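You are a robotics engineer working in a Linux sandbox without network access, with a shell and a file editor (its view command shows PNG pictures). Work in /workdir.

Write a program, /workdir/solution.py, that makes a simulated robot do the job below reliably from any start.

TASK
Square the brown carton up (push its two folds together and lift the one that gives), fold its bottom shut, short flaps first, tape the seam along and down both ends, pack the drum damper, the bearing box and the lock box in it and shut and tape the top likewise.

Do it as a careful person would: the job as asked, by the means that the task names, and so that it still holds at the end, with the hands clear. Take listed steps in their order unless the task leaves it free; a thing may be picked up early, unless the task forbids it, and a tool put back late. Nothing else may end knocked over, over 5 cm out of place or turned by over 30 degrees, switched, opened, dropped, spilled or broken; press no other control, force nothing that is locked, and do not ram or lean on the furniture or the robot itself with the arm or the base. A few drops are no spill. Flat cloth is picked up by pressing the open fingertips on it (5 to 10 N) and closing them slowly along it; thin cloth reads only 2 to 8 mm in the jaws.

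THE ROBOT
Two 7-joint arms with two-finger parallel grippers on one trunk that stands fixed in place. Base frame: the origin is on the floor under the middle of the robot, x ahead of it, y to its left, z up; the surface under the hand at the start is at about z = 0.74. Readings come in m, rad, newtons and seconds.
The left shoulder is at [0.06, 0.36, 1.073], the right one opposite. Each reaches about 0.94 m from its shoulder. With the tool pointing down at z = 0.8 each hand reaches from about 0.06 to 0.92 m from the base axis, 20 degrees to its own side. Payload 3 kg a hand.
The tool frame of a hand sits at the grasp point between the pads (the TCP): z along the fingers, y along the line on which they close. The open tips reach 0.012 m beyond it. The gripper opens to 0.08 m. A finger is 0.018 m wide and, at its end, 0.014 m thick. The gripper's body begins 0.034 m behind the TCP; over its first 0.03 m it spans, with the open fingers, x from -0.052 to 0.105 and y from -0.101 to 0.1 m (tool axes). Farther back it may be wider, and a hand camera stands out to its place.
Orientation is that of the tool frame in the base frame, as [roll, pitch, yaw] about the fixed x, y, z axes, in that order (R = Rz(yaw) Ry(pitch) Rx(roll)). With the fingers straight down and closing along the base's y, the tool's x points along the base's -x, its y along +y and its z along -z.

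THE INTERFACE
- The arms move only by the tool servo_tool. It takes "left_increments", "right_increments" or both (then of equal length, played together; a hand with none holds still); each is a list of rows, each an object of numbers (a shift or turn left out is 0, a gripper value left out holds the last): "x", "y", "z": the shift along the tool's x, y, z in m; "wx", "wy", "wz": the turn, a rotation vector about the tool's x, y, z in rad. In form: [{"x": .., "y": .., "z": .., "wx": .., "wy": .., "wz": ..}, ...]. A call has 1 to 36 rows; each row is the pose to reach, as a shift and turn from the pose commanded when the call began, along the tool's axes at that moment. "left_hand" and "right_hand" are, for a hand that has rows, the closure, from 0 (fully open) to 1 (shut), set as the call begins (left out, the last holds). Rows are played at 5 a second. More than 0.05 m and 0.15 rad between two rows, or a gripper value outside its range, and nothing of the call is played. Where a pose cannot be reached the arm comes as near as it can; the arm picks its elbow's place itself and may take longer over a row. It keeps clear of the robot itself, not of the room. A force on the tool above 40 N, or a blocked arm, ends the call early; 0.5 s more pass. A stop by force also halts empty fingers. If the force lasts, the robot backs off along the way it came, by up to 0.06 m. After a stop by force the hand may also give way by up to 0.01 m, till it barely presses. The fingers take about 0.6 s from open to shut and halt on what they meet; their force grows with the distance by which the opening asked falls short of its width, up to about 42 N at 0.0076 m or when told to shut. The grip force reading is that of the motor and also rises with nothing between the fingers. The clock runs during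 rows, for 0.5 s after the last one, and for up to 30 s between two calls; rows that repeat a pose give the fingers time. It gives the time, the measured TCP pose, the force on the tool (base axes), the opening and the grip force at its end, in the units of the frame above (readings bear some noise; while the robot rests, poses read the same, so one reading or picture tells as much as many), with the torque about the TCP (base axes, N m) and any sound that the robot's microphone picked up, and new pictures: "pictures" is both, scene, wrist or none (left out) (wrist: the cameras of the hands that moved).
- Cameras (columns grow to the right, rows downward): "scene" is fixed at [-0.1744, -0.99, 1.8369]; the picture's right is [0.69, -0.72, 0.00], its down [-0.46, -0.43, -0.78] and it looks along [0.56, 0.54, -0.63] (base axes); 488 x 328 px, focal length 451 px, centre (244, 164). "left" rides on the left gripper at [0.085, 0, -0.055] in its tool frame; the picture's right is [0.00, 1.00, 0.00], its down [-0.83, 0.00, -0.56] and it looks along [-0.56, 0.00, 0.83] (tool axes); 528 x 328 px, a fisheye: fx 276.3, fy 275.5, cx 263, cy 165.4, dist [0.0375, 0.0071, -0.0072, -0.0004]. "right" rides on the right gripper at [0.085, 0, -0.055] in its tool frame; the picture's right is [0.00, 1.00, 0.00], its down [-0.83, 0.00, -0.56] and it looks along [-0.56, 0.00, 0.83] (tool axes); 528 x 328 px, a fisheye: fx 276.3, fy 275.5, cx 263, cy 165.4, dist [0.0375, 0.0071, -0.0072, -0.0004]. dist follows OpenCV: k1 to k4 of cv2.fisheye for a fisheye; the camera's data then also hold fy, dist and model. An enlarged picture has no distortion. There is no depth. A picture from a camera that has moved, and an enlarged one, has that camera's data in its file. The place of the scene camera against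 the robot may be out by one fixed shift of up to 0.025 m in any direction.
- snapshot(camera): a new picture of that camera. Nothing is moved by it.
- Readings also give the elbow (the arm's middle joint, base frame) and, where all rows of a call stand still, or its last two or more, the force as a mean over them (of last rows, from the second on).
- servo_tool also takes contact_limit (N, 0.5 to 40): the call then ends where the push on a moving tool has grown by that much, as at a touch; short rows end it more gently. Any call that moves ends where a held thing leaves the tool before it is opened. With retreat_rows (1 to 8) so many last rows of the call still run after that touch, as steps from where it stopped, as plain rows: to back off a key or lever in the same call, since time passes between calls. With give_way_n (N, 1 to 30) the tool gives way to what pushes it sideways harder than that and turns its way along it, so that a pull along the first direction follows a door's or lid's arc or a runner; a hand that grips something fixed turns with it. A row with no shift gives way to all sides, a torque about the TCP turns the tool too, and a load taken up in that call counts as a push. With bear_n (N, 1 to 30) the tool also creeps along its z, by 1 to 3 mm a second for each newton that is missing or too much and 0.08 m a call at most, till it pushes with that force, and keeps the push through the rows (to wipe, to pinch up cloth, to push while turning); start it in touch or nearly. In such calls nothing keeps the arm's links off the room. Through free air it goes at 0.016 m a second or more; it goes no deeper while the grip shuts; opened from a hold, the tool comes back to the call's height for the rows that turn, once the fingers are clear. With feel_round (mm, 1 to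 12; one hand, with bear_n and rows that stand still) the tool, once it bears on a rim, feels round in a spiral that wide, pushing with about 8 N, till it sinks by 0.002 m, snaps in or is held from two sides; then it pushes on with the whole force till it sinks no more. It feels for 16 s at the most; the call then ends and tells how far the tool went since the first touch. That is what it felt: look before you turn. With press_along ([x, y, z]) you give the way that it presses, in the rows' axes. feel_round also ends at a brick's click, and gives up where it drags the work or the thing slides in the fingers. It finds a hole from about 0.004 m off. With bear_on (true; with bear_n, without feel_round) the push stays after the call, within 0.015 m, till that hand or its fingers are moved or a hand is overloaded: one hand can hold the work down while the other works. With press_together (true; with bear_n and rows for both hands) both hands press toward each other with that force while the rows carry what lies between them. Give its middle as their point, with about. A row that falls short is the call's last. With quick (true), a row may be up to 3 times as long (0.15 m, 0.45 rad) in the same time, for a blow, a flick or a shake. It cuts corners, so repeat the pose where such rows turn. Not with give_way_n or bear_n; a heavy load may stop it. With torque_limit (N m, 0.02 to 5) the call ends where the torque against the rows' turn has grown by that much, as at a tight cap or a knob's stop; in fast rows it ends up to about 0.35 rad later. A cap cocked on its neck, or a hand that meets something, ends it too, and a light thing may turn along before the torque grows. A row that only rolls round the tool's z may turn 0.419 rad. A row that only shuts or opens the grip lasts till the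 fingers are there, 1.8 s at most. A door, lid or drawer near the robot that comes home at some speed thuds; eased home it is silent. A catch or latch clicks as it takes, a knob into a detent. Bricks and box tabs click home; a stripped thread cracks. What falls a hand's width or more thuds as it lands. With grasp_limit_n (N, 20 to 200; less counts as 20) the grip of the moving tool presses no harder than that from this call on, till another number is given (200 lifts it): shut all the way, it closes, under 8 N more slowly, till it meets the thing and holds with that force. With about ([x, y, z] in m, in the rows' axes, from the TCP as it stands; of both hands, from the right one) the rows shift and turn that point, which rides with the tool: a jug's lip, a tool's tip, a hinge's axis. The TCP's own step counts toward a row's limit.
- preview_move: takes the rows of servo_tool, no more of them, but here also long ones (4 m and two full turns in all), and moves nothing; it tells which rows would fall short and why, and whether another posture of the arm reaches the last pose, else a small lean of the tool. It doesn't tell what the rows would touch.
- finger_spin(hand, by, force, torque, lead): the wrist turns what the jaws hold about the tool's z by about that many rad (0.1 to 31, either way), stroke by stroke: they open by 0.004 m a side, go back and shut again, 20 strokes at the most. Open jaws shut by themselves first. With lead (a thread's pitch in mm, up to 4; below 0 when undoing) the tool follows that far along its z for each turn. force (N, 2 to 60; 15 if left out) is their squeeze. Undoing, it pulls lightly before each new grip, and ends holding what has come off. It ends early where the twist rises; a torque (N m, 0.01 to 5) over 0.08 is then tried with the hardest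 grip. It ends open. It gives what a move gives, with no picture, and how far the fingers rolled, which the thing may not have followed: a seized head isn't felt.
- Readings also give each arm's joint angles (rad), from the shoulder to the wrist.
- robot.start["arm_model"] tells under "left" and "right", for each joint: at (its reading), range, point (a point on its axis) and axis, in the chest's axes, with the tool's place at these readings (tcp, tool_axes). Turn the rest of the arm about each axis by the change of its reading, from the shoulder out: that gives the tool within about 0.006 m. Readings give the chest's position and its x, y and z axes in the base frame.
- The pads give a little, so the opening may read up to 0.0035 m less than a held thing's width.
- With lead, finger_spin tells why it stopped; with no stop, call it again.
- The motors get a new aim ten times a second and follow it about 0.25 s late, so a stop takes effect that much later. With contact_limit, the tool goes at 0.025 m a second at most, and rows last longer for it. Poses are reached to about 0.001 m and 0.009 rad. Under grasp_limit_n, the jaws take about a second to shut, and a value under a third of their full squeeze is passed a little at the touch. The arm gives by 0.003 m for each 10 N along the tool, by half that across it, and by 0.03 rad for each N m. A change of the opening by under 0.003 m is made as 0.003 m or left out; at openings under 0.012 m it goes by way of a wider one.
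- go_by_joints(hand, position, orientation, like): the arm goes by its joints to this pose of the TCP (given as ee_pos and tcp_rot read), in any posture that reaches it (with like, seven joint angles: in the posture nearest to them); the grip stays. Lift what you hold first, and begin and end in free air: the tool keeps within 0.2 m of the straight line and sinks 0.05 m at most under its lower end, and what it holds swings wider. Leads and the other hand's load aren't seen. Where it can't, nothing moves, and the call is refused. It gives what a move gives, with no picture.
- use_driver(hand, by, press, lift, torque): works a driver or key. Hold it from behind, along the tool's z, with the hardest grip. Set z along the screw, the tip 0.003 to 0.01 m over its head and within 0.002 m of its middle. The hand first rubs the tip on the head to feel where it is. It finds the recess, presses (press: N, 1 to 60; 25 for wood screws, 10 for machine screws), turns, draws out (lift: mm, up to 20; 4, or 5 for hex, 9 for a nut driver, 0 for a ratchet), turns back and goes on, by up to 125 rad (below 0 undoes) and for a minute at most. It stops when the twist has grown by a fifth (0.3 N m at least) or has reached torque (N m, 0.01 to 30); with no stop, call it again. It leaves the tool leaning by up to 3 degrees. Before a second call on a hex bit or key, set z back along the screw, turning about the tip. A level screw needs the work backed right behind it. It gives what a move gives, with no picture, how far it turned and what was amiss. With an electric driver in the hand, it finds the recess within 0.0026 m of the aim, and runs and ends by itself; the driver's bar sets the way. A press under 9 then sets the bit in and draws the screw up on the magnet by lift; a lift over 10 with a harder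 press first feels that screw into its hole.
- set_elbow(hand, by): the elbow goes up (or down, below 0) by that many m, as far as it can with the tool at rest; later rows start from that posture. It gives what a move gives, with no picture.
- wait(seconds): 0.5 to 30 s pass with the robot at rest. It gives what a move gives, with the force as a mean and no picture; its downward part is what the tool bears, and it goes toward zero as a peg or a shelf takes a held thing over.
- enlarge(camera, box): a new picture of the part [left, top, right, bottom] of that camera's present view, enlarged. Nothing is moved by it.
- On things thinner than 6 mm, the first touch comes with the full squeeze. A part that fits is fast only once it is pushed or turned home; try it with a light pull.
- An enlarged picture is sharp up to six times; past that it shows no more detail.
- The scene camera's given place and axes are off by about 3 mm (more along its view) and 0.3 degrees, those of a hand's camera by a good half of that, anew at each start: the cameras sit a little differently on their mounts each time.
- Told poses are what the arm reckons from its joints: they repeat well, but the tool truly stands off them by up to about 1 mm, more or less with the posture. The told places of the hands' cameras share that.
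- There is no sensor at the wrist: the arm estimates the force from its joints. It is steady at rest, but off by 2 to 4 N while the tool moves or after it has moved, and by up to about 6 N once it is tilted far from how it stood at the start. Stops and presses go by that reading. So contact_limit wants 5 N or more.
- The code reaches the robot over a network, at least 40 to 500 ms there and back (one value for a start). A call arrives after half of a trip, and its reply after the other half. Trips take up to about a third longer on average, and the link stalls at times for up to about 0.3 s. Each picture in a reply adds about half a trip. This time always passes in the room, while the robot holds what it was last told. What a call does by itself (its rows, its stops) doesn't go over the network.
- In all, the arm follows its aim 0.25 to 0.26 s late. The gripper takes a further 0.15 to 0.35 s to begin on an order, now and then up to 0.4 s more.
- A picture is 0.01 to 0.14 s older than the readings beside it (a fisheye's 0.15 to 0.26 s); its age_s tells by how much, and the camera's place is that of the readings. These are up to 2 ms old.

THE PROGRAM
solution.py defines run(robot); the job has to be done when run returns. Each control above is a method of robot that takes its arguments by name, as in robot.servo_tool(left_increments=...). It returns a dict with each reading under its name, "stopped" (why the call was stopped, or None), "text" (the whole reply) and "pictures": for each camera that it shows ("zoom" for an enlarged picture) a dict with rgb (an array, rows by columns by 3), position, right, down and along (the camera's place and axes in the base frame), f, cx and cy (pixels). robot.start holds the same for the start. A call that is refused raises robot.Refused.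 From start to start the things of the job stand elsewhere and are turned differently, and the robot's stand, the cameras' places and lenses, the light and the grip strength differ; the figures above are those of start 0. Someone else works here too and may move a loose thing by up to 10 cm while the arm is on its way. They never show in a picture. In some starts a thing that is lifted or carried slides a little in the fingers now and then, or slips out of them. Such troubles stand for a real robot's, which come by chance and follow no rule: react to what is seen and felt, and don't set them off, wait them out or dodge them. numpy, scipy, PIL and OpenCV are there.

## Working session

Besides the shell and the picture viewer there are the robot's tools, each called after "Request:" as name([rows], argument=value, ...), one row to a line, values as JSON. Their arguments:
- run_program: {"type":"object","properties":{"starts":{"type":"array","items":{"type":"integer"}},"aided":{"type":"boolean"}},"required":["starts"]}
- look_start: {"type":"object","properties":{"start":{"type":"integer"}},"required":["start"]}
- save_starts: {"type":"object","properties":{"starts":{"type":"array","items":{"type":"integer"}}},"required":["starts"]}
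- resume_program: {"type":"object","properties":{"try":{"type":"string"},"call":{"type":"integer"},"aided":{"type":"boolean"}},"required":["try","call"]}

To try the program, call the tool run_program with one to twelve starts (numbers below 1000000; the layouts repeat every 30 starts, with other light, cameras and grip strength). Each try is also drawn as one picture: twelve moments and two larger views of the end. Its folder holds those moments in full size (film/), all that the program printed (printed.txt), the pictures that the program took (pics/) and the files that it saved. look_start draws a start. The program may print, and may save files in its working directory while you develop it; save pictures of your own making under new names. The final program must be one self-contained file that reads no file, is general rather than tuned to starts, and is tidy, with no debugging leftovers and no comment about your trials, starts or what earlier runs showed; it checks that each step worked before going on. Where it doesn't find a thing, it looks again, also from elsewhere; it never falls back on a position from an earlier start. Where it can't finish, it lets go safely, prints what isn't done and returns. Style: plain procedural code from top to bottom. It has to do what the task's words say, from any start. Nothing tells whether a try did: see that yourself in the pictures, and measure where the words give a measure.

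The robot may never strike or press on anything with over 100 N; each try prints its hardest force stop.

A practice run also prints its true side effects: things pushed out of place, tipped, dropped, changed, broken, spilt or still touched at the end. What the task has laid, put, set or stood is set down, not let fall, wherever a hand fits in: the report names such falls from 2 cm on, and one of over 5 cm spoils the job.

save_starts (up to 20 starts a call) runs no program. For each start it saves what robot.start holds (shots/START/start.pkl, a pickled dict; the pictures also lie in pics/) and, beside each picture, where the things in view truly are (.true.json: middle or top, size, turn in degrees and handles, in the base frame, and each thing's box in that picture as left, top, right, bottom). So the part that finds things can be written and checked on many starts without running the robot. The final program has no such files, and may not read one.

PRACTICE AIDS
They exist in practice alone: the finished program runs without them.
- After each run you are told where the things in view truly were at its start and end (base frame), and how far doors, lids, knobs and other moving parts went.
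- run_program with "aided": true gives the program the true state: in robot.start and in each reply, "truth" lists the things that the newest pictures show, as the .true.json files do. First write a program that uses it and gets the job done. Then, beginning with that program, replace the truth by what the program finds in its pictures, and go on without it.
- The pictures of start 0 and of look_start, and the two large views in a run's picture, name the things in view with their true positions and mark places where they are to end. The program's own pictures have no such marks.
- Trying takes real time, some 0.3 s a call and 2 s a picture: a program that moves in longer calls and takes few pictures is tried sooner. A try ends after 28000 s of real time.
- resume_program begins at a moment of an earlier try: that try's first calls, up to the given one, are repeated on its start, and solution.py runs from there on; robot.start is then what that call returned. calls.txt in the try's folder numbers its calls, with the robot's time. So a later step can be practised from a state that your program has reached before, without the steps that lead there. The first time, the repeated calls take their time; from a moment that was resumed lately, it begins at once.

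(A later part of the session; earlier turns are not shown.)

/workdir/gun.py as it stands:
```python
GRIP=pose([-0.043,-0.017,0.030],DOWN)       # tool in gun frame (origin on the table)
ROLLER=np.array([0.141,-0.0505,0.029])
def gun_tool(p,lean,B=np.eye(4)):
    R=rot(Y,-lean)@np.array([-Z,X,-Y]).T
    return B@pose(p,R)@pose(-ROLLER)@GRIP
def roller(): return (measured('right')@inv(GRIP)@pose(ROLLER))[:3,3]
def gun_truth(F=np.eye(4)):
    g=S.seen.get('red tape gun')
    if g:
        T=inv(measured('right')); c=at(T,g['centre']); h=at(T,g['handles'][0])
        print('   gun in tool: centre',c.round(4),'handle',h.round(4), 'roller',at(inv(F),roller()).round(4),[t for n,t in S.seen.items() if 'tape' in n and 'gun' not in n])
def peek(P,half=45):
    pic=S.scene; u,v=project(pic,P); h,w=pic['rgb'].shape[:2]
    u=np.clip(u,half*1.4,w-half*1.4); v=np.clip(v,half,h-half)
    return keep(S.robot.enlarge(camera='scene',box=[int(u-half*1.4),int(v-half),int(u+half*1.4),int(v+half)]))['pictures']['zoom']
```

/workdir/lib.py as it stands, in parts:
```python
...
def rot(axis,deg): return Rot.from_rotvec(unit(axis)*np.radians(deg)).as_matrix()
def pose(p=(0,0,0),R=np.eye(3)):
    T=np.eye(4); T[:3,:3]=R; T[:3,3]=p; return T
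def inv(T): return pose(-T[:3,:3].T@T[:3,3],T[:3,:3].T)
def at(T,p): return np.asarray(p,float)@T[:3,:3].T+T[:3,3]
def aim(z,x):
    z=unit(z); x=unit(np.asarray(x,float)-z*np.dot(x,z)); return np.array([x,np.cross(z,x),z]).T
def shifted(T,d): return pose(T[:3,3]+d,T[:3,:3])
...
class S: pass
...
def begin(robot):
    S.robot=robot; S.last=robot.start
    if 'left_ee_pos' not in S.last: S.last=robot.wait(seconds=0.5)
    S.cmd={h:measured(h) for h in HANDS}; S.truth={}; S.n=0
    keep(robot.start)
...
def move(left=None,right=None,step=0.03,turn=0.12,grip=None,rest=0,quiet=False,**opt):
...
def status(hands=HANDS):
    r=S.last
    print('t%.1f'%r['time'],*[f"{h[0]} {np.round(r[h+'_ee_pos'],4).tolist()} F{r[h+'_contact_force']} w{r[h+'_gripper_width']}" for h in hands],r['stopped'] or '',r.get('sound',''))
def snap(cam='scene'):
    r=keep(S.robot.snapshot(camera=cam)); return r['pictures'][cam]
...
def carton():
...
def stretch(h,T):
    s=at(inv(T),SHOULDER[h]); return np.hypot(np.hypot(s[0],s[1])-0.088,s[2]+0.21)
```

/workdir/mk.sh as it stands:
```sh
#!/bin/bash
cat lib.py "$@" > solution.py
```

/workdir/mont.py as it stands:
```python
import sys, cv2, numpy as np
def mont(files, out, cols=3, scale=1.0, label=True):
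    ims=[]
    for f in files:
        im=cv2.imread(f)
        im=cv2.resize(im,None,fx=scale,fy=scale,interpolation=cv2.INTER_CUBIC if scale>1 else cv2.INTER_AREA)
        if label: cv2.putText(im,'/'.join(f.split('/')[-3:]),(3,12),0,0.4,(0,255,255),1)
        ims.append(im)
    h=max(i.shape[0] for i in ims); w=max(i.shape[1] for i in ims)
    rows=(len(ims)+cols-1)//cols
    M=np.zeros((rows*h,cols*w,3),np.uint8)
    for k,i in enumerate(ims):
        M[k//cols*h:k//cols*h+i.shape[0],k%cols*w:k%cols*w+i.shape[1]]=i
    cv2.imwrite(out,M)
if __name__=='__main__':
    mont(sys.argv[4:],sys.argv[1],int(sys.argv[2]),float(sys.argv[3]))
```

Request:
resume_program(try="022_start3", call=84, aided=true)

```text
start 3: the program ran to its end; ended at 281 s after 12 calls; force stops 0; side effects: wj carton back bottom is still touched; wj carton front bottom is still touched; wj gun is still touched; picture: runs/023_start3/film.png
truly, at the start (base frame, m): brown carton middle [0.672, -0.145, 0.742], turned -85.0 degrees; drum damper middle [0.797, 0.063, 0.753], turned 2.0 degrees; brown carton inside top [0.627, -0.149, 0.818], turned -85.0 degrees; bearing box middle [0.716, 0.176, 0.752], turned -51.0 degrees; lock box middle [0.905, 0.147, 0.759], turned -16.0 degrees; brown carton back bottom flap middle [0.597, -0.302, 0.751], turned to 0.0 degrees (shut 90.0, open 0.0); brown carton right bottom flap middle [0.604, -0.332, 0.744], turned to -0.0 degrees (shut 90.0, open 0.0); brown carton front bottom flap middle [0.583, -0.153, 0.742], turned to 0.0 degrees (shut 90.0, open 0.0); brown carton back wall middle [0.686, -0.294, 0.751], turned to 178.0 degrees (shut 90.0, open 0.0); brown carton left bottom flap middle [0.584, -0.123, 0.748],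 turned to 0.0 degrees (shut 90.0, open 0.0); brown carton right wall middle [0.689, -0.324, 0.744], turned to 2.0 degrees (shut 90.0, open 0.0); brown carton left wall middle [0.669, -0.115, 0.748], turned to 2.0 degrees (shut 90.0, open 0.0); brown carton back top flap middle [0.774, -0.285, 0.751], turned to 0.0 degrees (shut 90.0, open 0.0); brown carton right top flap middle [0.773, -0.316, 0.744], turned to -0.0 degrees (shut 90.0, open 0.0); brown carton left top flap middle [0.754, -0.107, 0.748], turned to 0.0 degrees (shut 90.0, open 0.0); brown carton front top flap middle [0.76, -0.136, 0.742], turned to 0.0 degrees (shut 90.0, open 0.0)
truly, at the end (base frame, m): brown carton middle [0.687, -0.044, 0.866], turned 179.0 degrees; drum damper middle [0.797, 0.063, 0.753], turned 2.0 degrees; lock box middle [0.905, 0.147, 0.759], turned -16.0 degrees; brown carton back bottom flap middle [0.679, -0.159, 0.917], turned to 90.3 degrees (shut 90.0, open 0.0); red tape gun middle [0.747, -0.126, 1.074], turned 4.0 degrees; brown carton front bottom flap middle [0.687, -0.082, 0.917], turned to 90.3 degrees (shut 90.0, open 0.0); brown carton back wall middle [0.679, -0.197, 0.866], turned to 92.5 degrees (shut 90.0, open 0.0); brown carton left bottom flap middle [0.752, -0.12, 0.913], turned to 90.0 degrees (shut 90.0, open 0.0); brown carton left wall middle [0.79, -0.122, 0.866], turned to 87.5 degrees (shut 90.0, open 0.0); brown carton back top flap middle [0.679, -0.198, 0.778], turned to -0.8 degrees (shut 90.0, open 0.0); brown carton front top flap middle [0.687, -0.046, 0.778], turned to 2.4 degrees (shut 90.0, open 0.0); brown carton left top flap middle [0.79, -0.122, 0.781], turned to -0.0 degrees (shut 90.0, open 0.0)
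truly, parts that move: brown carton back bottom flap turns from 90 (shut) to 0 (open) degrees: 0 at the start, 0 to 90.3 on the way, 90.3 at the end; brown carton right bottom flap turns from 90 (shut) to 0 (open) degrees: -0 at the start, -0 to 88.8 on the way, 88.8 at the end; brown carton front bottom flap turns from 90 (shut) to 0 (open) degrees: 0 at the start, 0 to 90.3 on the way, 90.3 at the end; brown carton back wall turns from 90 (shut) to 0 (open) degrees: 178 at the start, 92.3 to 178 on the way, 92.5 at the end; brown carton left bottom flap turns from 90 (shut) to 0 (open) degrees: 0 at the start, 0 to 90 on the way, 90 at the end; brown carton right wall turns from 90 (shut) to 0 (open) degrees: 2 at the start, 2 to 2 on the way, 2 at the end; brown carton left wall turns from 90 (shut) to 0 (open) degrees: 2 at the start, 2 to 87.7 on the way, 87.5 at the end; brown carton back top flap turns from 90 (shut) to 0 (open) degrees: 0 at the start, -0.8 to 1.1 on the way, -0.8 at the end
   C [0.683, -0.1221, 0.8663] x [0.999, -0.035, -0.0] z [-0.0, 0.0, -1.0] err 0.0018 bb=86 bt=1 bw=92 fb=87 ft=1 lb=90 lw=88
t254.1 l [0.626, -0.1216, 0.9335] F[-1.2, -1.0, 11.5] w0.0515 r [0.8029, -0.5724, 0.8689] F[0.5, -0.2, -4.9] w0.0218  
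t262.4 r [0.8159, -0.1274, 1.1011] F[6.6, -2.5, -3.4] w0.0218  
t264.2 r [0.8418, -0.1287, 1.0501] F[5.2, -0.8, -1.4] w0.0218  
   gun in tool: centre [-0.044   0.017  -0.0006] handle [ 0.0489  0.0007 -0.0014] roller [ 0.1348  0.     -0.0554] []
   q left [1.501, 0.827, -0.855, 1.805, 0.15, 0.253, 0.81] [0.1411, 0.096, 1.2468]
   q right [-0.042, 1.012, 0.159, 0.995, 1.482, 1.44, 1.091] [0.372, -0.36, 1.1712]
t266.9 r [0.8236, -0.1285, 1.051] F[7.8, -0.6, -2.4] w0.022  
t266.9 l [0.626, -0.1214, 0.9334] F[-0.9, -0.7, 11.4] w0.0518 r [0.8236, -0.1285, 1.051] F[7.8, -0.6, -2.4] w0.022  
   gun in tool: centre [-0.0443  0.0174 -0.0008] handle [ 0.0491 -0.0001 -0.0016] roller [ 0.1201 -0.0002 -0.0549] []
   C [0.683, -0.121, 0.8663] x [0.999, -0.052, 0.0] z [0.0, -0.0, -1.0] err 0.0006 bb=90 bt=-1 bw=92 fb=90 ft=2
t270.8 r [0.8232, -0.1282, 1.0957] F[6.5, -2.2, -4.0] w0.022  
t270.8 l [0.626, -0.1213, 0.9334] F[-1.0, -0.5, 11.4] w0.0518 r [0.8232, -0.1282, 1.0957] F[6.5, -2.2, -4.0] w0.022  
   gun in tool: centre [-0.0441  0.0178 -0.001 ] handle [ 0.0494  0.0003 -0.0019] roller [ 0.1197 -0.0002 -0.0102] []
   C [0.683, -0.121, 0.8663] x [0.999, -0.052, 0.0] z [0.0, -0.0, -1.0] err 0.0006 bb=90 bt=-1 bw=92 fb=90 ft=2
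t275.9 r [0.7868, -0.1264, 1.1172] F[5.5, -2.0, 3.4] w0.022  
   # ['heard: rip']
t275.9 l [0.626, -0.1213, 0.9334] F[-0.4, -0.8, 11.0] w0.0518 r [0.7868, -0.1264, 1.1172] F[5.5, -2.0, 3.4] w0.022  
   gun in tool: centre [-0.0441  0.017  -0.001 ] handle [ 0.0498  0.0008 -0.0017] roller [0.0797 0.0001 0.0117] []
   C [0.683, -0.12, 0.8664] x [0.999, -0.039, 0.001] z [0.001, 0.001, -1.0] err 0.0022 bb=90 bt=-1 bw=92 fb=90 ft=2 lw=88
t280.0 r [0.7274, -0.1241, 1.1174] F[5.6, -1.0, 3.5] w0.0218  
   # ['heard: rip, rip']
t280.0 l [0.626, -0.1212, 0.9334] F[-0.4, -0.8, 11.0] w0.0518 r [0.7274, -0.1241, 1.1174] F[5.6, -1.0, 3.5] w0.0218  
   gun in tool: centre [-0.0443  0.0174 -0.0012] handle [ 0.0497  0.0002 -0.002 ] roller [0.0203 0.0003 0.0119] []
   C [0.683, -0.1197, 0.8663] x [0.999, -0.037, -0.0] z [-0.0, 0.0, -1.0] err 0.0017 bb=90 bt=-1 bw=92 fb=90 ft=2 lb=90 lw=88
```

```bash
cd /workdir; python3 mont.py v/a.png 2 1 runs/023_start3/pics/*zoom.png
```

```text
(no output)
```

View /workdir/v/a.png

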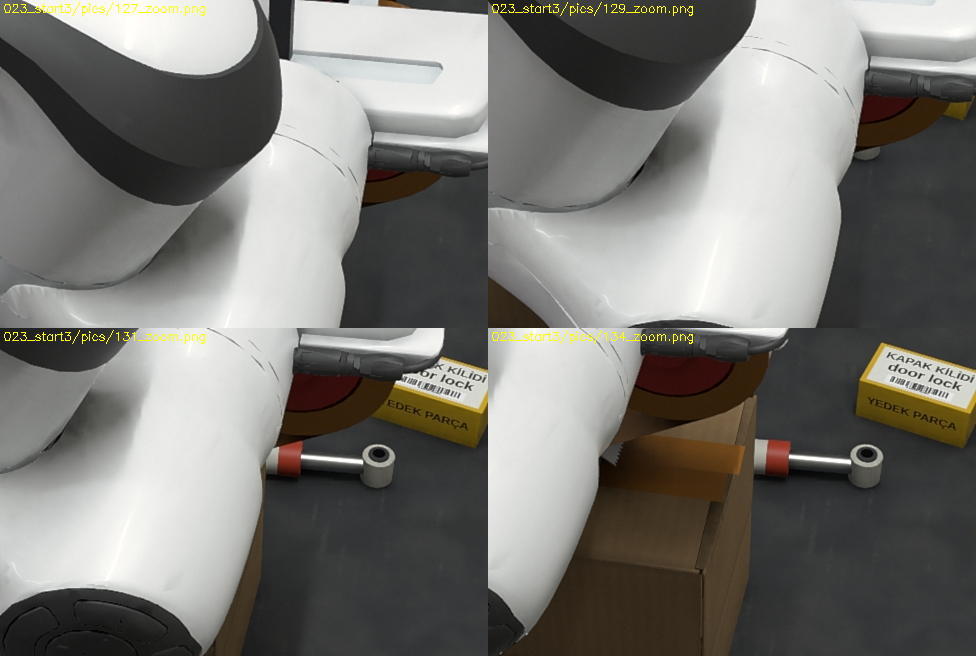

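```bash
cd /workdir
tail -13 runs/023_start3/calls.txt | tr '\n' ';'
cat > e9.py <<'EOF'
def run(robot):
    begin(robot); S.scene=snap()
    F=pose([0.683,-0.122,0.74+0.180],rot(Z,-2.5))
    for d in (0.008,0.012,0.016):
        move(right=gun_tool([0.120-d,0,-0.06],3,F),step=0.004,rest=3); print(at(inv(F),roller()).round(4))
        move(right=gun_tool([0.120-d,0,-0.015],3,F),step=0.005,rest=3,pictures='scene'); status(); gun_truth(F); carton()
        if 'rip' in S.last['text']: break
        move(right=[gun_tool([0.125,0,-0.015],3,F),gun_tool([0.125,0,-0.06],3,F)],step=0.01)
    else: return
    arc=[gun_tool([0.1035+(0.0165-d)*np.cos(a),0,-0.006+0.017*np.sin(a)],3,F) for a in np.radians((20,45,70,90))]
    move(right=arc+[gun_tool([0.08,0,0.011],3,F)],step=0.004,rest=3)
    move(right=[gun_tool([0.02,0,0.011],3,F)],step=0.006,rest=3); status(); peek(at(F,[0.1,0,-0.03])); gun_truth(F); carton()
EOF
./mk.sh gun.py e9.py
```

```text
84 251.6 s servo_tool;85 252.2 s snapshot;86 254.1 s servo_tool;87 262.4 s servo_tool;88 264.2 s servo_tool;89 266.9 s servo_tool;90 267.3 s enlarge;91 270.8 s servo_tool;92 271.2 s enlarge;93 275.9 s servo_tool;94 276.3 s enlarge;95 280.0 s servo_tool;96 280.5 s enlarge;
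```

Request:
resume_program(try="023_start3", call=88, aided=true)

```text
start 3: the program ran to its end; ended at 280 s after 6 calls; force stops 0; side effects: wj carton back bottom is still touched; wj carton front bottom is still touched; wj gun is still touched; picture: runs/024_start3/film.png
truly, at the start (base frame, m): brown carton middle [0.672, -0.145, 0.742], turned -85.0 degrees; drum damper middle [0.797, 0.063, 0.753], turned 2.0 degrees; brown carton inside top [0.627, -0.149, 0.818], turned -85.0 degrees; bearing box middle [0.716, 0.176, 0.752], turned -51.0 degrees; lock box middle [0.905, 0.147, 0.759], turned -16.0 degrees; brown carton back bottom flap middle [0.597, -0.302, 0.751], turned to 0.0 degrees (shut 90.0, open 0.0); brown carton right bottom flap middle [0.604, -0.332, 0.744], turned to -0.0 degrees (shut 90.0, open 0.0); brown carton front bottom flap middle [0.583, -0.153, 0.742], turned to 0.0 degrees (shut 90.0, open 0.0); brown carton back wall middle [0.686, -0.294, 0.751], turned to 178.0 degrees (shut 90.0, open 0.0); brown carton left bottom flap middle [0.584, -0.123, 0.748], turned to 0.0 degrees (shut 90.0, open 0.0); brown carton right wall middle [0.689, -0.324, 0.744], turned to 2.0 degrees (shut 90.0, open 0.0); brown carton left wall middle [0.669, -0.115, 0.748], turned to 2.0 degrees (shut 90.0, open 0.0); brown carton back top flap middle [0.774, -0.285, 0.751], turned to 0.0 degrees (shut 90.0, open 0.0); brown carton right top flap middle [0.773, -0.316, 0.744], turned to -0.0 degrees (shut 90.0, open 0.0); brown carton left top flap middle [0.754, -0.107, 0.748], turned to 0.0 degrees (shut 90.0, open 0.0); brown carton front top flap middle [0.76, -0.136, 0.742], turned to 0.0 degrees (shut 90.0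, open 0.0)
truly, at the end (base frame, m): brown carton middle [0.687, -0.044, 0.866], turned 179.0 degrees; drum damper middle [0.797, 0.063, 0.753], turned 2.0 degrees; brown carton inside top [0.686, -0.121, 0.911], turned 179.0 degrees; bearing box middle [0.716, 0.176, 0.752], turned -51.0 degrees; lock box middle [0.905, 0.147, 0.759], turned -16.0 degrees; brown carton right bottom flap middle [0.614, -0.122, 0.913], turned to 90.0 degrees (shut 90.0, open 0.0); brown carton back bottom flap middle [0.679, -0.159, 0.917], turned to 90.3 degrees (shut 90.0, open 0.0); red tape gun middle [0.747, -0.127, 1.074], turned 8.0 degrees; brown carton front bottom flap middle [0.687, -0.082, 0.917], turned to 90.3 degrees (shut 90.0, open 0.0); brown carton right wall middle [0.576, -0.12, 0.866], turned to 87.5 degrees (shut 90.0, open 0.0); brown carton back wall middle [0.679, -0.197, 0.866], turned to 92.5 degrees (shut 90.0, open 0.0); brown carton left bottom flap middle [0.752, -0.12, 0.913], turned to 90.0 degrees (shut 90.0, open 0.0); brown carton right top flap middle [0.576, -0.12, 0.781], turned to -0.0 degrees (shut 90.0, open 0.0); brown carton left wall middle [0.79, -0.122, 0.866], turned to 87.5 degrees (shut 90.0, open 0.0); brown carton back top flap middle [0.679, -0.198, 0.778], turned to -0.7 degrees (shut 90.0, open 0.0); brown carton left top flap middle [0.79, -0.122, 0.781], turned to -0.0 degrees (shut 90.0, open 0.0)
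truly, parts that move: brown carton back bottom flap turns from 90 (shut) to 0 (open) degrees: 0 at the start, 0 to 90.3 on the way, 90.3 at the end; brown carton right bottom flap turns from 90 (shut) to 0 (open) degrees: -0 at the start, -0 to 90 on the way, 90 at the end; brown carton front bottom flap turns from 90 (shut) to 0 (open) degrees: 0 at the start, 0 to 90.3 on the way, 90.3 at the end; brown carton back wall turns from 90 (shut) to 0 (open) degrees: 178 at the start, 92.4 to 178 on the way, 92.5 at the end; brown carton left bottom flap turns from 90 (shut) to 0 (open) degrees: 0 at the start, 0 to 90 on the way, 90 at the end; brown carton right wall turns from 90 (shut) to 0 (open) degrees: 2 at the start, 2 to 87.6 on the way, 87.5 at the end; brown carton left wall turns from 90 (shut) to 0 (open) degrees: 2 at the start, 2 to 87.6 on the way, 87.5 at the end; brown carton back top flap turns from 90 (shut) to 0 (open) degrees: 0 at the start, -0.8 to 0.7 on the way, -0.7 at the end
t267.7 r [0.8198, -0.1294, 1.0466] F[10.2, -2.4, -3.2] w0.0221  
[ 0.1175 -0.0003 -0.0594]
t271.0 r [0.8196, -0.13, 1.0908] F[7.1, -0.7, -3.3] w0.0223  
   # ['heard: rip, rip']
t271.0 l [0.6258, -0.1211, 0.9333] F[-1.2, -0.5, 11.5] w0.0518 r [0.8196, -0.13, 1.0908] F[7.1, -0.7, -3.3] w0.0223  
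   gun in tool: centre [-0.0443  0.0183 -0.0011] handle [ 0.0494 -0.0009 -0.0012] roller [ 0.117  -0.0009 -0.0152] []
   C [0.6828, -0.1209, 0.8663] x [1.0, -0.023, -0.001] z [-0.001, -0.003, -1.0] err 0.0025 bb=90 bt=-1 bw=92 fb=90 lb=90 lw=88 rb=90 rw=88
t275.7 r [0.7866, -0.1276, 1.1176] F[5.5, -1.8, 0.2] w0.0218  
   # ['heard: rip']
t279.2 r [0.7269, -0.125, 1.1177] F[4.8, -0.5, 1.6] w0.0218  
   # ['heard: rip, rip']
t279.2 l [0.6259, -0.1211, 0.9333] F[-0.6, -0.6, 11.1] w0.0519 r [0.7269, -0.125, 1.1177] F[4.8, -0.5, 1.6] w0.0218  
   gun in tool: centre [-0.0446  0.018  -0.0011] handle [ 0.0493  0.0005 -0.0012] roller [ 0.0195 -0.0006  0.0123] []
   C [0.6828, -0.1207, 0.8663] x [1.0, -0.024, -0.001] z [-0.001, -0.002, -1.0] err 0.0024 bb=90 bt=-1 bw=92 fb=90 lb=90 lw=88 rb=90 rw=88
```

```bash
cd /workdir; python3 mont.py v/a.png 2 2 runs/024_start3/pics/*zoom.png; tail -7 runs/024_start3/calls.txt | tr '\n' ';'
```

```text
88 264.2 s servo_tool;89 264.8 s snapshot;90 267.7 s servo_tool;91 271.0 s servo_tool;92 275.7 s servo_tool;93 279.2 s servo_tool;94 279.6 s enlarge;
```

View /workdir/v/a.png

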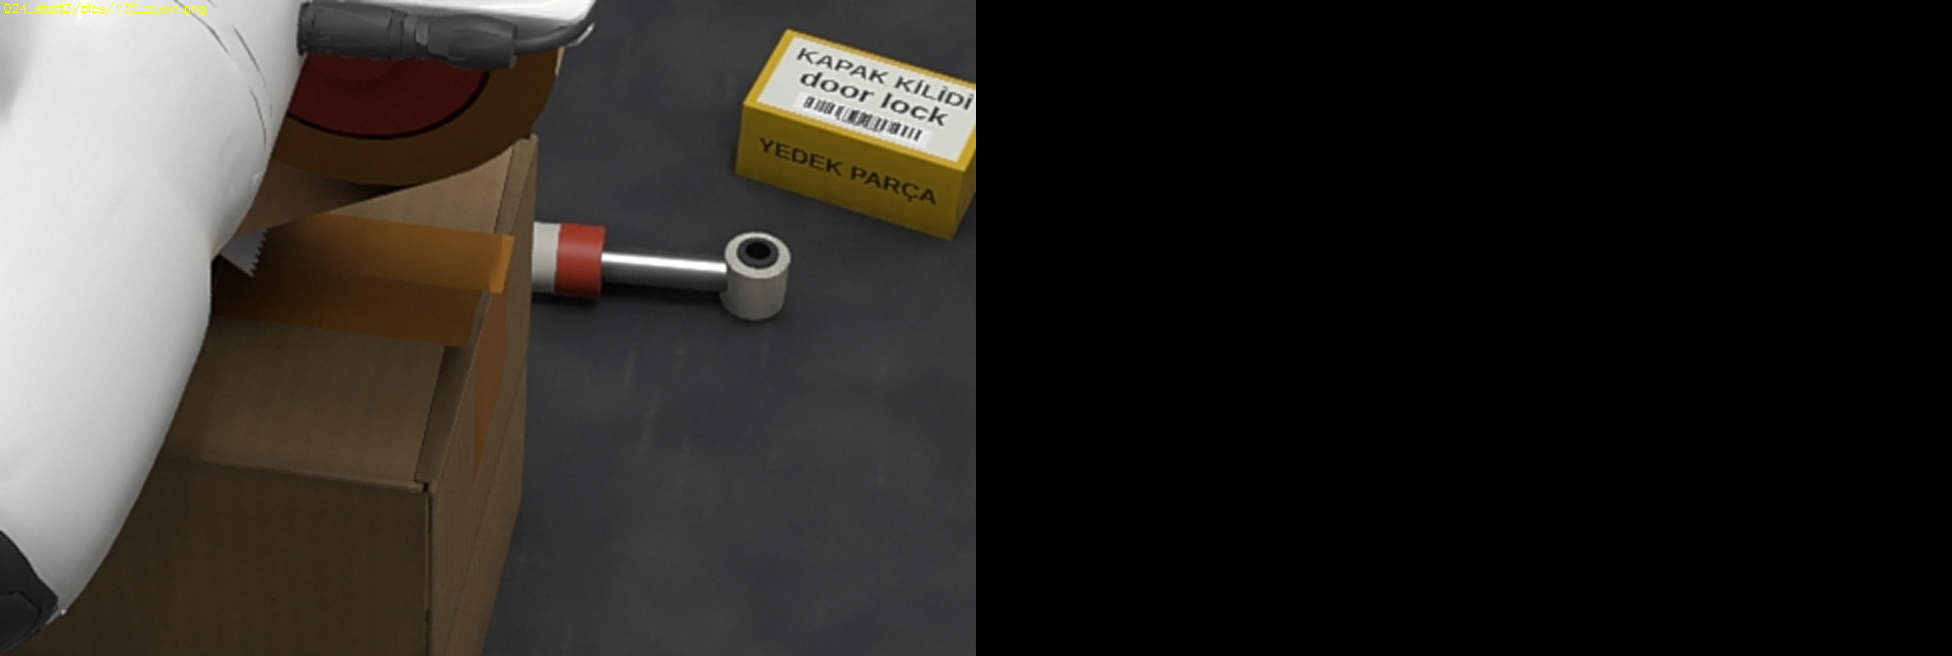

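```bash
cd /workdir
cat > e9.py <<'EOF'
def run(robot):
    begin(robot); S.scene=snap()
    F=pose([0.683,-0.121,0.74+0.180],rot(Z,-1.5))
    S.cmd['right']=gun_tool([0.02,0,0.0105],3,F)
    def side(h,x=0.02,y=0.055,lean=45):
        t=np.radians(lean); return F@pose([x,y,h],aim([0,-np.cos(t),-np.sin(t)],[0,np.sin(t),-np.cos(t)]))@pose([-0.008,0,-0.012])
    L=S.cmd['left']
    move(left=[shifted(L,[-0.01,0,0.025]),shifted(L,[-0.03,0.08,0.04])],right=S.cmd['right'],step=0.015,pictures='scene'); carton()
    move(left=[side(0.06,-0.04,0.12),side(0.02)],grip={'left':0.2},turn=0.14)
    move(left=side(-0.004),step=0.008,rest=2,pictures='scene'); status(); carton()
    move(right=[gun_tool([0.02-0.12*s,0,0.0105-0.0015*s],3+32*s,F) for s in np.linspace(0,1,13)],step=0.006,rest=2,pictures='scene'); status(); gun_truth(F); carton()
    arc=[gun_tool([-0.1035-0.0135*np.sin(a),0,-0.005+0.014*np.cos(a)],35+30*a/1.571,F) for a in np.radians((0,15,30,45,60,75,90))]
    move(right=arc,step=0.004,turn=0.05,rest=2,pictures='scene'); status(); gun_truth(F); carton()
    move(right=gun_tool([-0.117,0,-0.058],65,F),step=0.005,rest=2,pictures='scene'); status(); gun_truth(F); carton()
    for lean in (55,48,42,36,30):
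        move(right=gun_tool([-0.1185,0,-0.058],lean,F),step=0.005,turn=0.04,rest=2,pictures='scene'); gun_truth(F); carton()
EOF
./mk.sh gun.py e9.py
```

```text
(no output)
```

Request:
resume_program(try="024_start3", call=94, aided=true)

```text
start 3: the program ran to its end; ended at 326 s after 13 calls; force stops 0; side effects: wj carton front bottom is still touched; wj gun is still touched; picture: runs/025_start3/film.png
truly, at the start (base frame, m): brown carton middle [0.672, -0.145, 0.742], turned -85.0 degrees; drum damper middle [0.797, 0.063, 0.753], turned 2.0 degrees; brown carton inside top [0.627, -0.149, 0.818], turned -85.0 degrees; bearing box middle [0.716, 0.176, 0.752], turned -51.0 degrees; lock box middle [0.905, 0.147, 0.759], turned -16.0 degrees; brown carton back bottom flap middle [0.597, -0.302, 0.751], turned to 0.0 degrees (shut 90.0, open 0.0); brown carton right bottom flap middle [0.604, -0.332, 0.744], turned to -0.0 degrees (shut 90.0, open 0.0); brown carton front bottom flap middle [0.583, -0.153, 0.742], turned to 0.0 degrees (shut 90.0, open 0.0); brown carton back wall middle [0.686, -0.294, 0.751], turned to 178.0 degrees (shut 90.0, open 0.0); brown carton left bottom flap middle [0.584, -0.123, 0.748], turned to 0.0 degrees (shut 90.0, open 0.0); brown carton right wall middle [0.689, -0.324, 0.744], turned to 2.0 degrees (shut 90.0, open 0.0); brown carton left wall middle [0.669, -0.115, 0.748], turned to 2.0 degrees (shut 90.0, open 0.0); brown carton back top flap middle [0.774, -0.285, 0.751], turned to 0.0 degrees (shut 90.0, open 0.0); brown carton right top flap middle [0.773, -0.316, 0.744], turned to -0.0 degrees (shut 90.0, open 0.0); brown carton left top flap middle [0.754, -0.107, 0.748],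 turned to 0.0 degrees (shut 90.0, open 0.0); brown carton front top flap middle [0.76, -0.136, 0.742], turned to 0.0 degrees (shut 90.0, open 0.0)
truly, at the end (base frame, m): brown carton middle [0.687, -0.045, 0.866], turned 179.0 degrees; drum damper middle [0.797, 0.063, 0.753], turned 2.0 degrees; brown carton inside top [0.686, -0.122, 0.911], turned 179.0 degrees; bearing box middle [0.716, 0.176, 0.752], turned -51.0 degrees; lock box middle [0.905, 0.147, 0.759], turned -16.0 degrees; brown carton front bottom flap middle [0.686, -0.083, 0.917], turned to 90.3 degrees (shut 90.0, open 0.0); red tape gun middle [0.551, -0.118, 1.039], turned -1.0 degrees; brown carton left bottom flap middle [0.751, -0.121, 0.913], turned to 90.0 degrees (shut 90.0, open 0.0); brown carton back bottom flap middle [0.679, -0.16, 0.917], turned to 90.3 degrees (shut 90.0, open 0.0); brown carton right bottom flap middle [0.614, -0.122, 0.913], turned to 90.0 degrees (shut 90.0, open 0.0); brown carton left wall middle [0.789, -0.123, 0.866], turned to 87.4 degrees (shut 90.0, open 0.0); brown carton back wall middle [0.678, -0.198, 0.866], turned to 92.6 degrees (shut 90.0, open 0.0); brown carton right wall middle [0.576, -0.12, 0.866], turned to 87.4 degrees (shut 90.0, open 0.0); brown carton left top flap middle [0.789, -0.123, 0.781], turned to -0.0 degrees (shut 90.0, open 0.0); brown carton right top flap middle [0.576, -0.12, 0.781], turned to -0.0 degrees (shut 90.0, open 0.0); brown carton back top flap middle [0.678, -0.198, 0.778], turned to 0.4 degrees (shut 90.0, open 0.0)
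truly, parts that move: brown carton back bottom flap turns from 90 (shut) to 0 (open) degrees: 0 at the start, 0 to 90.3 on the way, 90.3 at the end; brown carton right bottom flap turns from 90 (shut) to 0 (open) degrees: -0 at the start, -0 to 90 on the way, 90 at the end; brown carton front bottom flap turns from 90 (shut) to 0 (open) degrees: 0 at the start, 0 to 90.3 on the way, 90.3 at the end; brown carton back wall turns from 90 (shut) to 0 (open) degrees: 178 at the start, 92.4 to 178 on the way, 92.6 at the end; brown carton left bottom flap turns from 90 (shut) to 0 (open) degrees: 0 at the start, 0 to 90 on the way, 90 at the end; brown carton right wall turns from 90 (shut) to 0 (open) degrees: 2 at the start, 2 to 87.6 on the way, 87.4 at the end; brown carton left wall turns from 90 (shut) to 0 (open) degrees: 2 at the start, 2 to 87.6 on the way, 87.4 at the end; brown carton back top flap turns from 90 (shut) to 0 (open) degrees: 0 at the start, -0.8 to 0.7 on the way, 0.4 at the end
33, -0.1119, 1.0249] F[3.0, 0.0, 6.9] w0.023  
t309.3 l [0.7061, -0.0629, 0.9335] F[-0.1, -0.9, 15.8] w0.0638 r [0.4133, -0.1119, 1.0249] F[3.0, 0.0, 6.9] w0.023  
   gun in tool: centre [-0.0424  0.0197 -0.0004] handle [ 0.0502 -0.0033 -0.0009] roller [-0.1147  0.0009  0.0005] []
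   C [0.6823, -0.1221, 0.8663] x [1.0, -0.029, -0.001] z [-0.001, -0.001, -1.0] err 0.0025 bb=90 bt=1 bw=92 fb=90 lb=90 lw=88 rb=90 rw=88
t313.0 r [0.4138, -0.1117, 0.9728] F[4.0, -2.0, 8.7] w0.0295  
   # ['heard: rip']
t313.0 l [0.7062, -0.0628, 0.9335] F[-0.2, -0.7, 15.9] w0.0638 r [0.4138, -0.1117, 0.9728] F[4.0, -2.0, 8.7] w0.0295  
   gun in tool: centre [-0.0369  0.0318 -0.0005] handle [ 0.045  -0.0163 -0.0012] roller [-0.1122  0.0011 -0.0486] []
   C [0.6823, -0.1218, 0.8663] x [1.0, -0.027, -0.002] z [-0.002, -0.001, -1.0] err 0.0026 bb=90 bw=92 fb=90 lb=90 lw=88 rb=90 rw=88
t315.8 r [0.4331, -0.1124, 0.9972] F[2.5, 0.7, 7.1] w0.0307  
   gun in tool: centre [-0.0358  0.0331 -0.0008] handle [ 0.0445 -0.0178 -0.0014] roller [-0.1127  0.0017 -0.0497] []
   C [0.6823, -0.1216, 0.8663] x [1.0, -0.027, -0.002] z [-0.002, -0.002, -1.0] err 0.0026 bb=90 bw=92 fb=90 lb=90 lw=88 rb=90 rw=88
t318.3 r [0.4498, -0.1134, 1.013] F[1.8, -1.0, 6.8] w0.0315  
   # ['heard: rip']
   gun in tool: centre [-0.0357  0.0342 -0.0007] handle [ 0.043  -0.0181 -0.0013] roller [-0.1116  0.0013 -0.049 ] []
   C [0.6823, -0.1216, 0.8663] x [1.0, -0.027, -0.002] z [-0.002, -0.002, -1.0] err 0.0026 bb=90 bw=92 fb=90 lb=90 lw=88 rb=90 rw=88
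t320.6 r [0.4669, -0.1139, 1.0251] F[3.5, -1.2, 9.7] w0.0325  
   gun in tool: centre [-0.0355  0.0354 -0.0003] handle [ 0.0423 -0.0198 -0.0017] roller [-0.1097  0.0013 -0.0487] []
   C [0.6823, -0.1217, 0.8663] x [1.0, -0.027, -0.002] z [-0.002, -0.002, -1.0] err 0.0026 bb=90 bw=92 fb=90 lb=90 lw=88 rb=90 rw=88
t322.9 r [0.4836, -0.1148, 1.0348] F[2.6, -0.3, 11.5] w0.0337  
   # ['heard: rip']
   gun in tool: centre [-0.0342  0.0372 -0.0004] handle [ 0.0411 -0.0213 -0.0017] roller [-0.1084  0.0011 -0.0485] []
   C [0.6823, -0.1217, 0.8663] x [1.0, -0.027, -0.002] z [-0.002, -0.002, -1.0] err 0.0026 bb=90 bw=92 fb=90 lb=90 lw=87 rb=90 rw=87
t325.2 r [0.5019, -0.1155, 1.044] F[1.3, -2.2, 12.8] w0.0349  
   # ['heard: rip']
   gun in tool: centre [-0.0318  0.0379 -0.0006] handle [ 0.0409 -0.0228 -0.0012] roller [-0.1055  0.0006 -0.047 ] []
   C [0.6823, -0.1215, 0.8663] x [1.0, -0.027, -0.002] z [-0.002, -0.0, -1.0] err 0.0026 bb=90 bw=93 fb=90 lb=90 lw=87 rb=90 rw=87
```

```bash
cd /workdir; head -c 1500 runs/025_start3/printed.txt; tail -13 runs/025_start3/calls.txt | tr '\n' ';'
```

```text
t282.9 l [0.5966, -0.0395, 0.9671] F[-1.5, -3.0, -4.0] w0.0521 r [0.7273, -0.1251, 1.1176] F[3.4, -0.5, 0.6] w0.0218  
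   C [0.6823, -0.1205, 0.8663] x [1.0, -0.027, -0.002] z [-0.002, -0.0, -1.0] err 0.0026 bb=90 bw=92 fb=90 lb=90 lw=88 rb=90 rw=88
t287.3 l [0.7055, -0.0617, 0.948] F[2.4, -0.7, -3.1] w0.0641  
t289.2 l [0.7059, -0.0626, 0.9335] F[-0.3, -1.3, 15.4] w0.0638  
t289.2 l [0.7059, -0.0626, 0.9335] F[-0.3, -1.3, 15.4] w0.0638 r [0.7267, -0.1254, 1.1177] F[4.9, -1.7, 1.2] w0.0218  
   C [0.6823, -0.1215, 0.8663] x [1.0, -0.027, -0.002] z [-0.002, -0.0, -1.0] err 0.0026 bb=90 bw=92 fb=90 lb=90 lw=88 rb=90 rw=88
t297.5 r [0.5637, -0.1185, 1.1111] F[9.3, -0.7, 5.2] w0.0218  
   # ['heard: rip, rip, rip, rip']
t301.6 r [0.5047, -0.116, 1.1004] F[7.2, -2.3, 4.7] w0.0218  
   # ['heard: rip, rip']
t301.6 l [0.706, -0.0628, 0.9335] F[-0.9, -0.4, 16.0] w0.0638 r [0.5047, -0.116, 1.1004] F[7.2, -2.3, 4.7] w0.0218  
   gun in tool: centre [-0.0441  0.018  -0.0005] handle [ 0.0497  0.0003 -0.0011] roller [-0.0984  0.0003  0.0113] []
   C [0.6823, -0.1218, 0.8663] x [1.0, -0.027, -0.002] z [-0.002, -0.001, -1.0] err 0.0026 bb=90 bw=92 fb=90 lb=90 lw=88 rb=90 rw=88
t309.3 r [0.4133, -0.1119, 1.0249] F[3.0, 0.0, 6.9] w0.023  
t309.3 l [0.7061, -0.0629, 0.9335] F[-0.1, -0.9, 15.8] w0.0638 r [0.4133, -0.1119, 1.0249] F[3.0, 0.0, 6.9] w0.023  
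   gun in tool: centre [-0.0424  0.0197 -0.0004] handle [ 0.0502 -0.0033 -0.0009] roller [-0.1147  0.0009  0.0005] []
   C [0.6823, -0.1221, 95 280.2 s snapshot;96 282.9 s servo_tool;97 287.3 s servo_tool;98 289.2 s servo_tool;99 297.5 s servo_tool;100 301.6 s servo_tool;101 309.3 s servo_tool;102 313.0 s servo_tool;103 315.8 s servo_tool;104 318.3 s servo_tool;105 320.6 s servo_tool;106 322.9 s servo_tool;107 325.2 s servo_tool;
```

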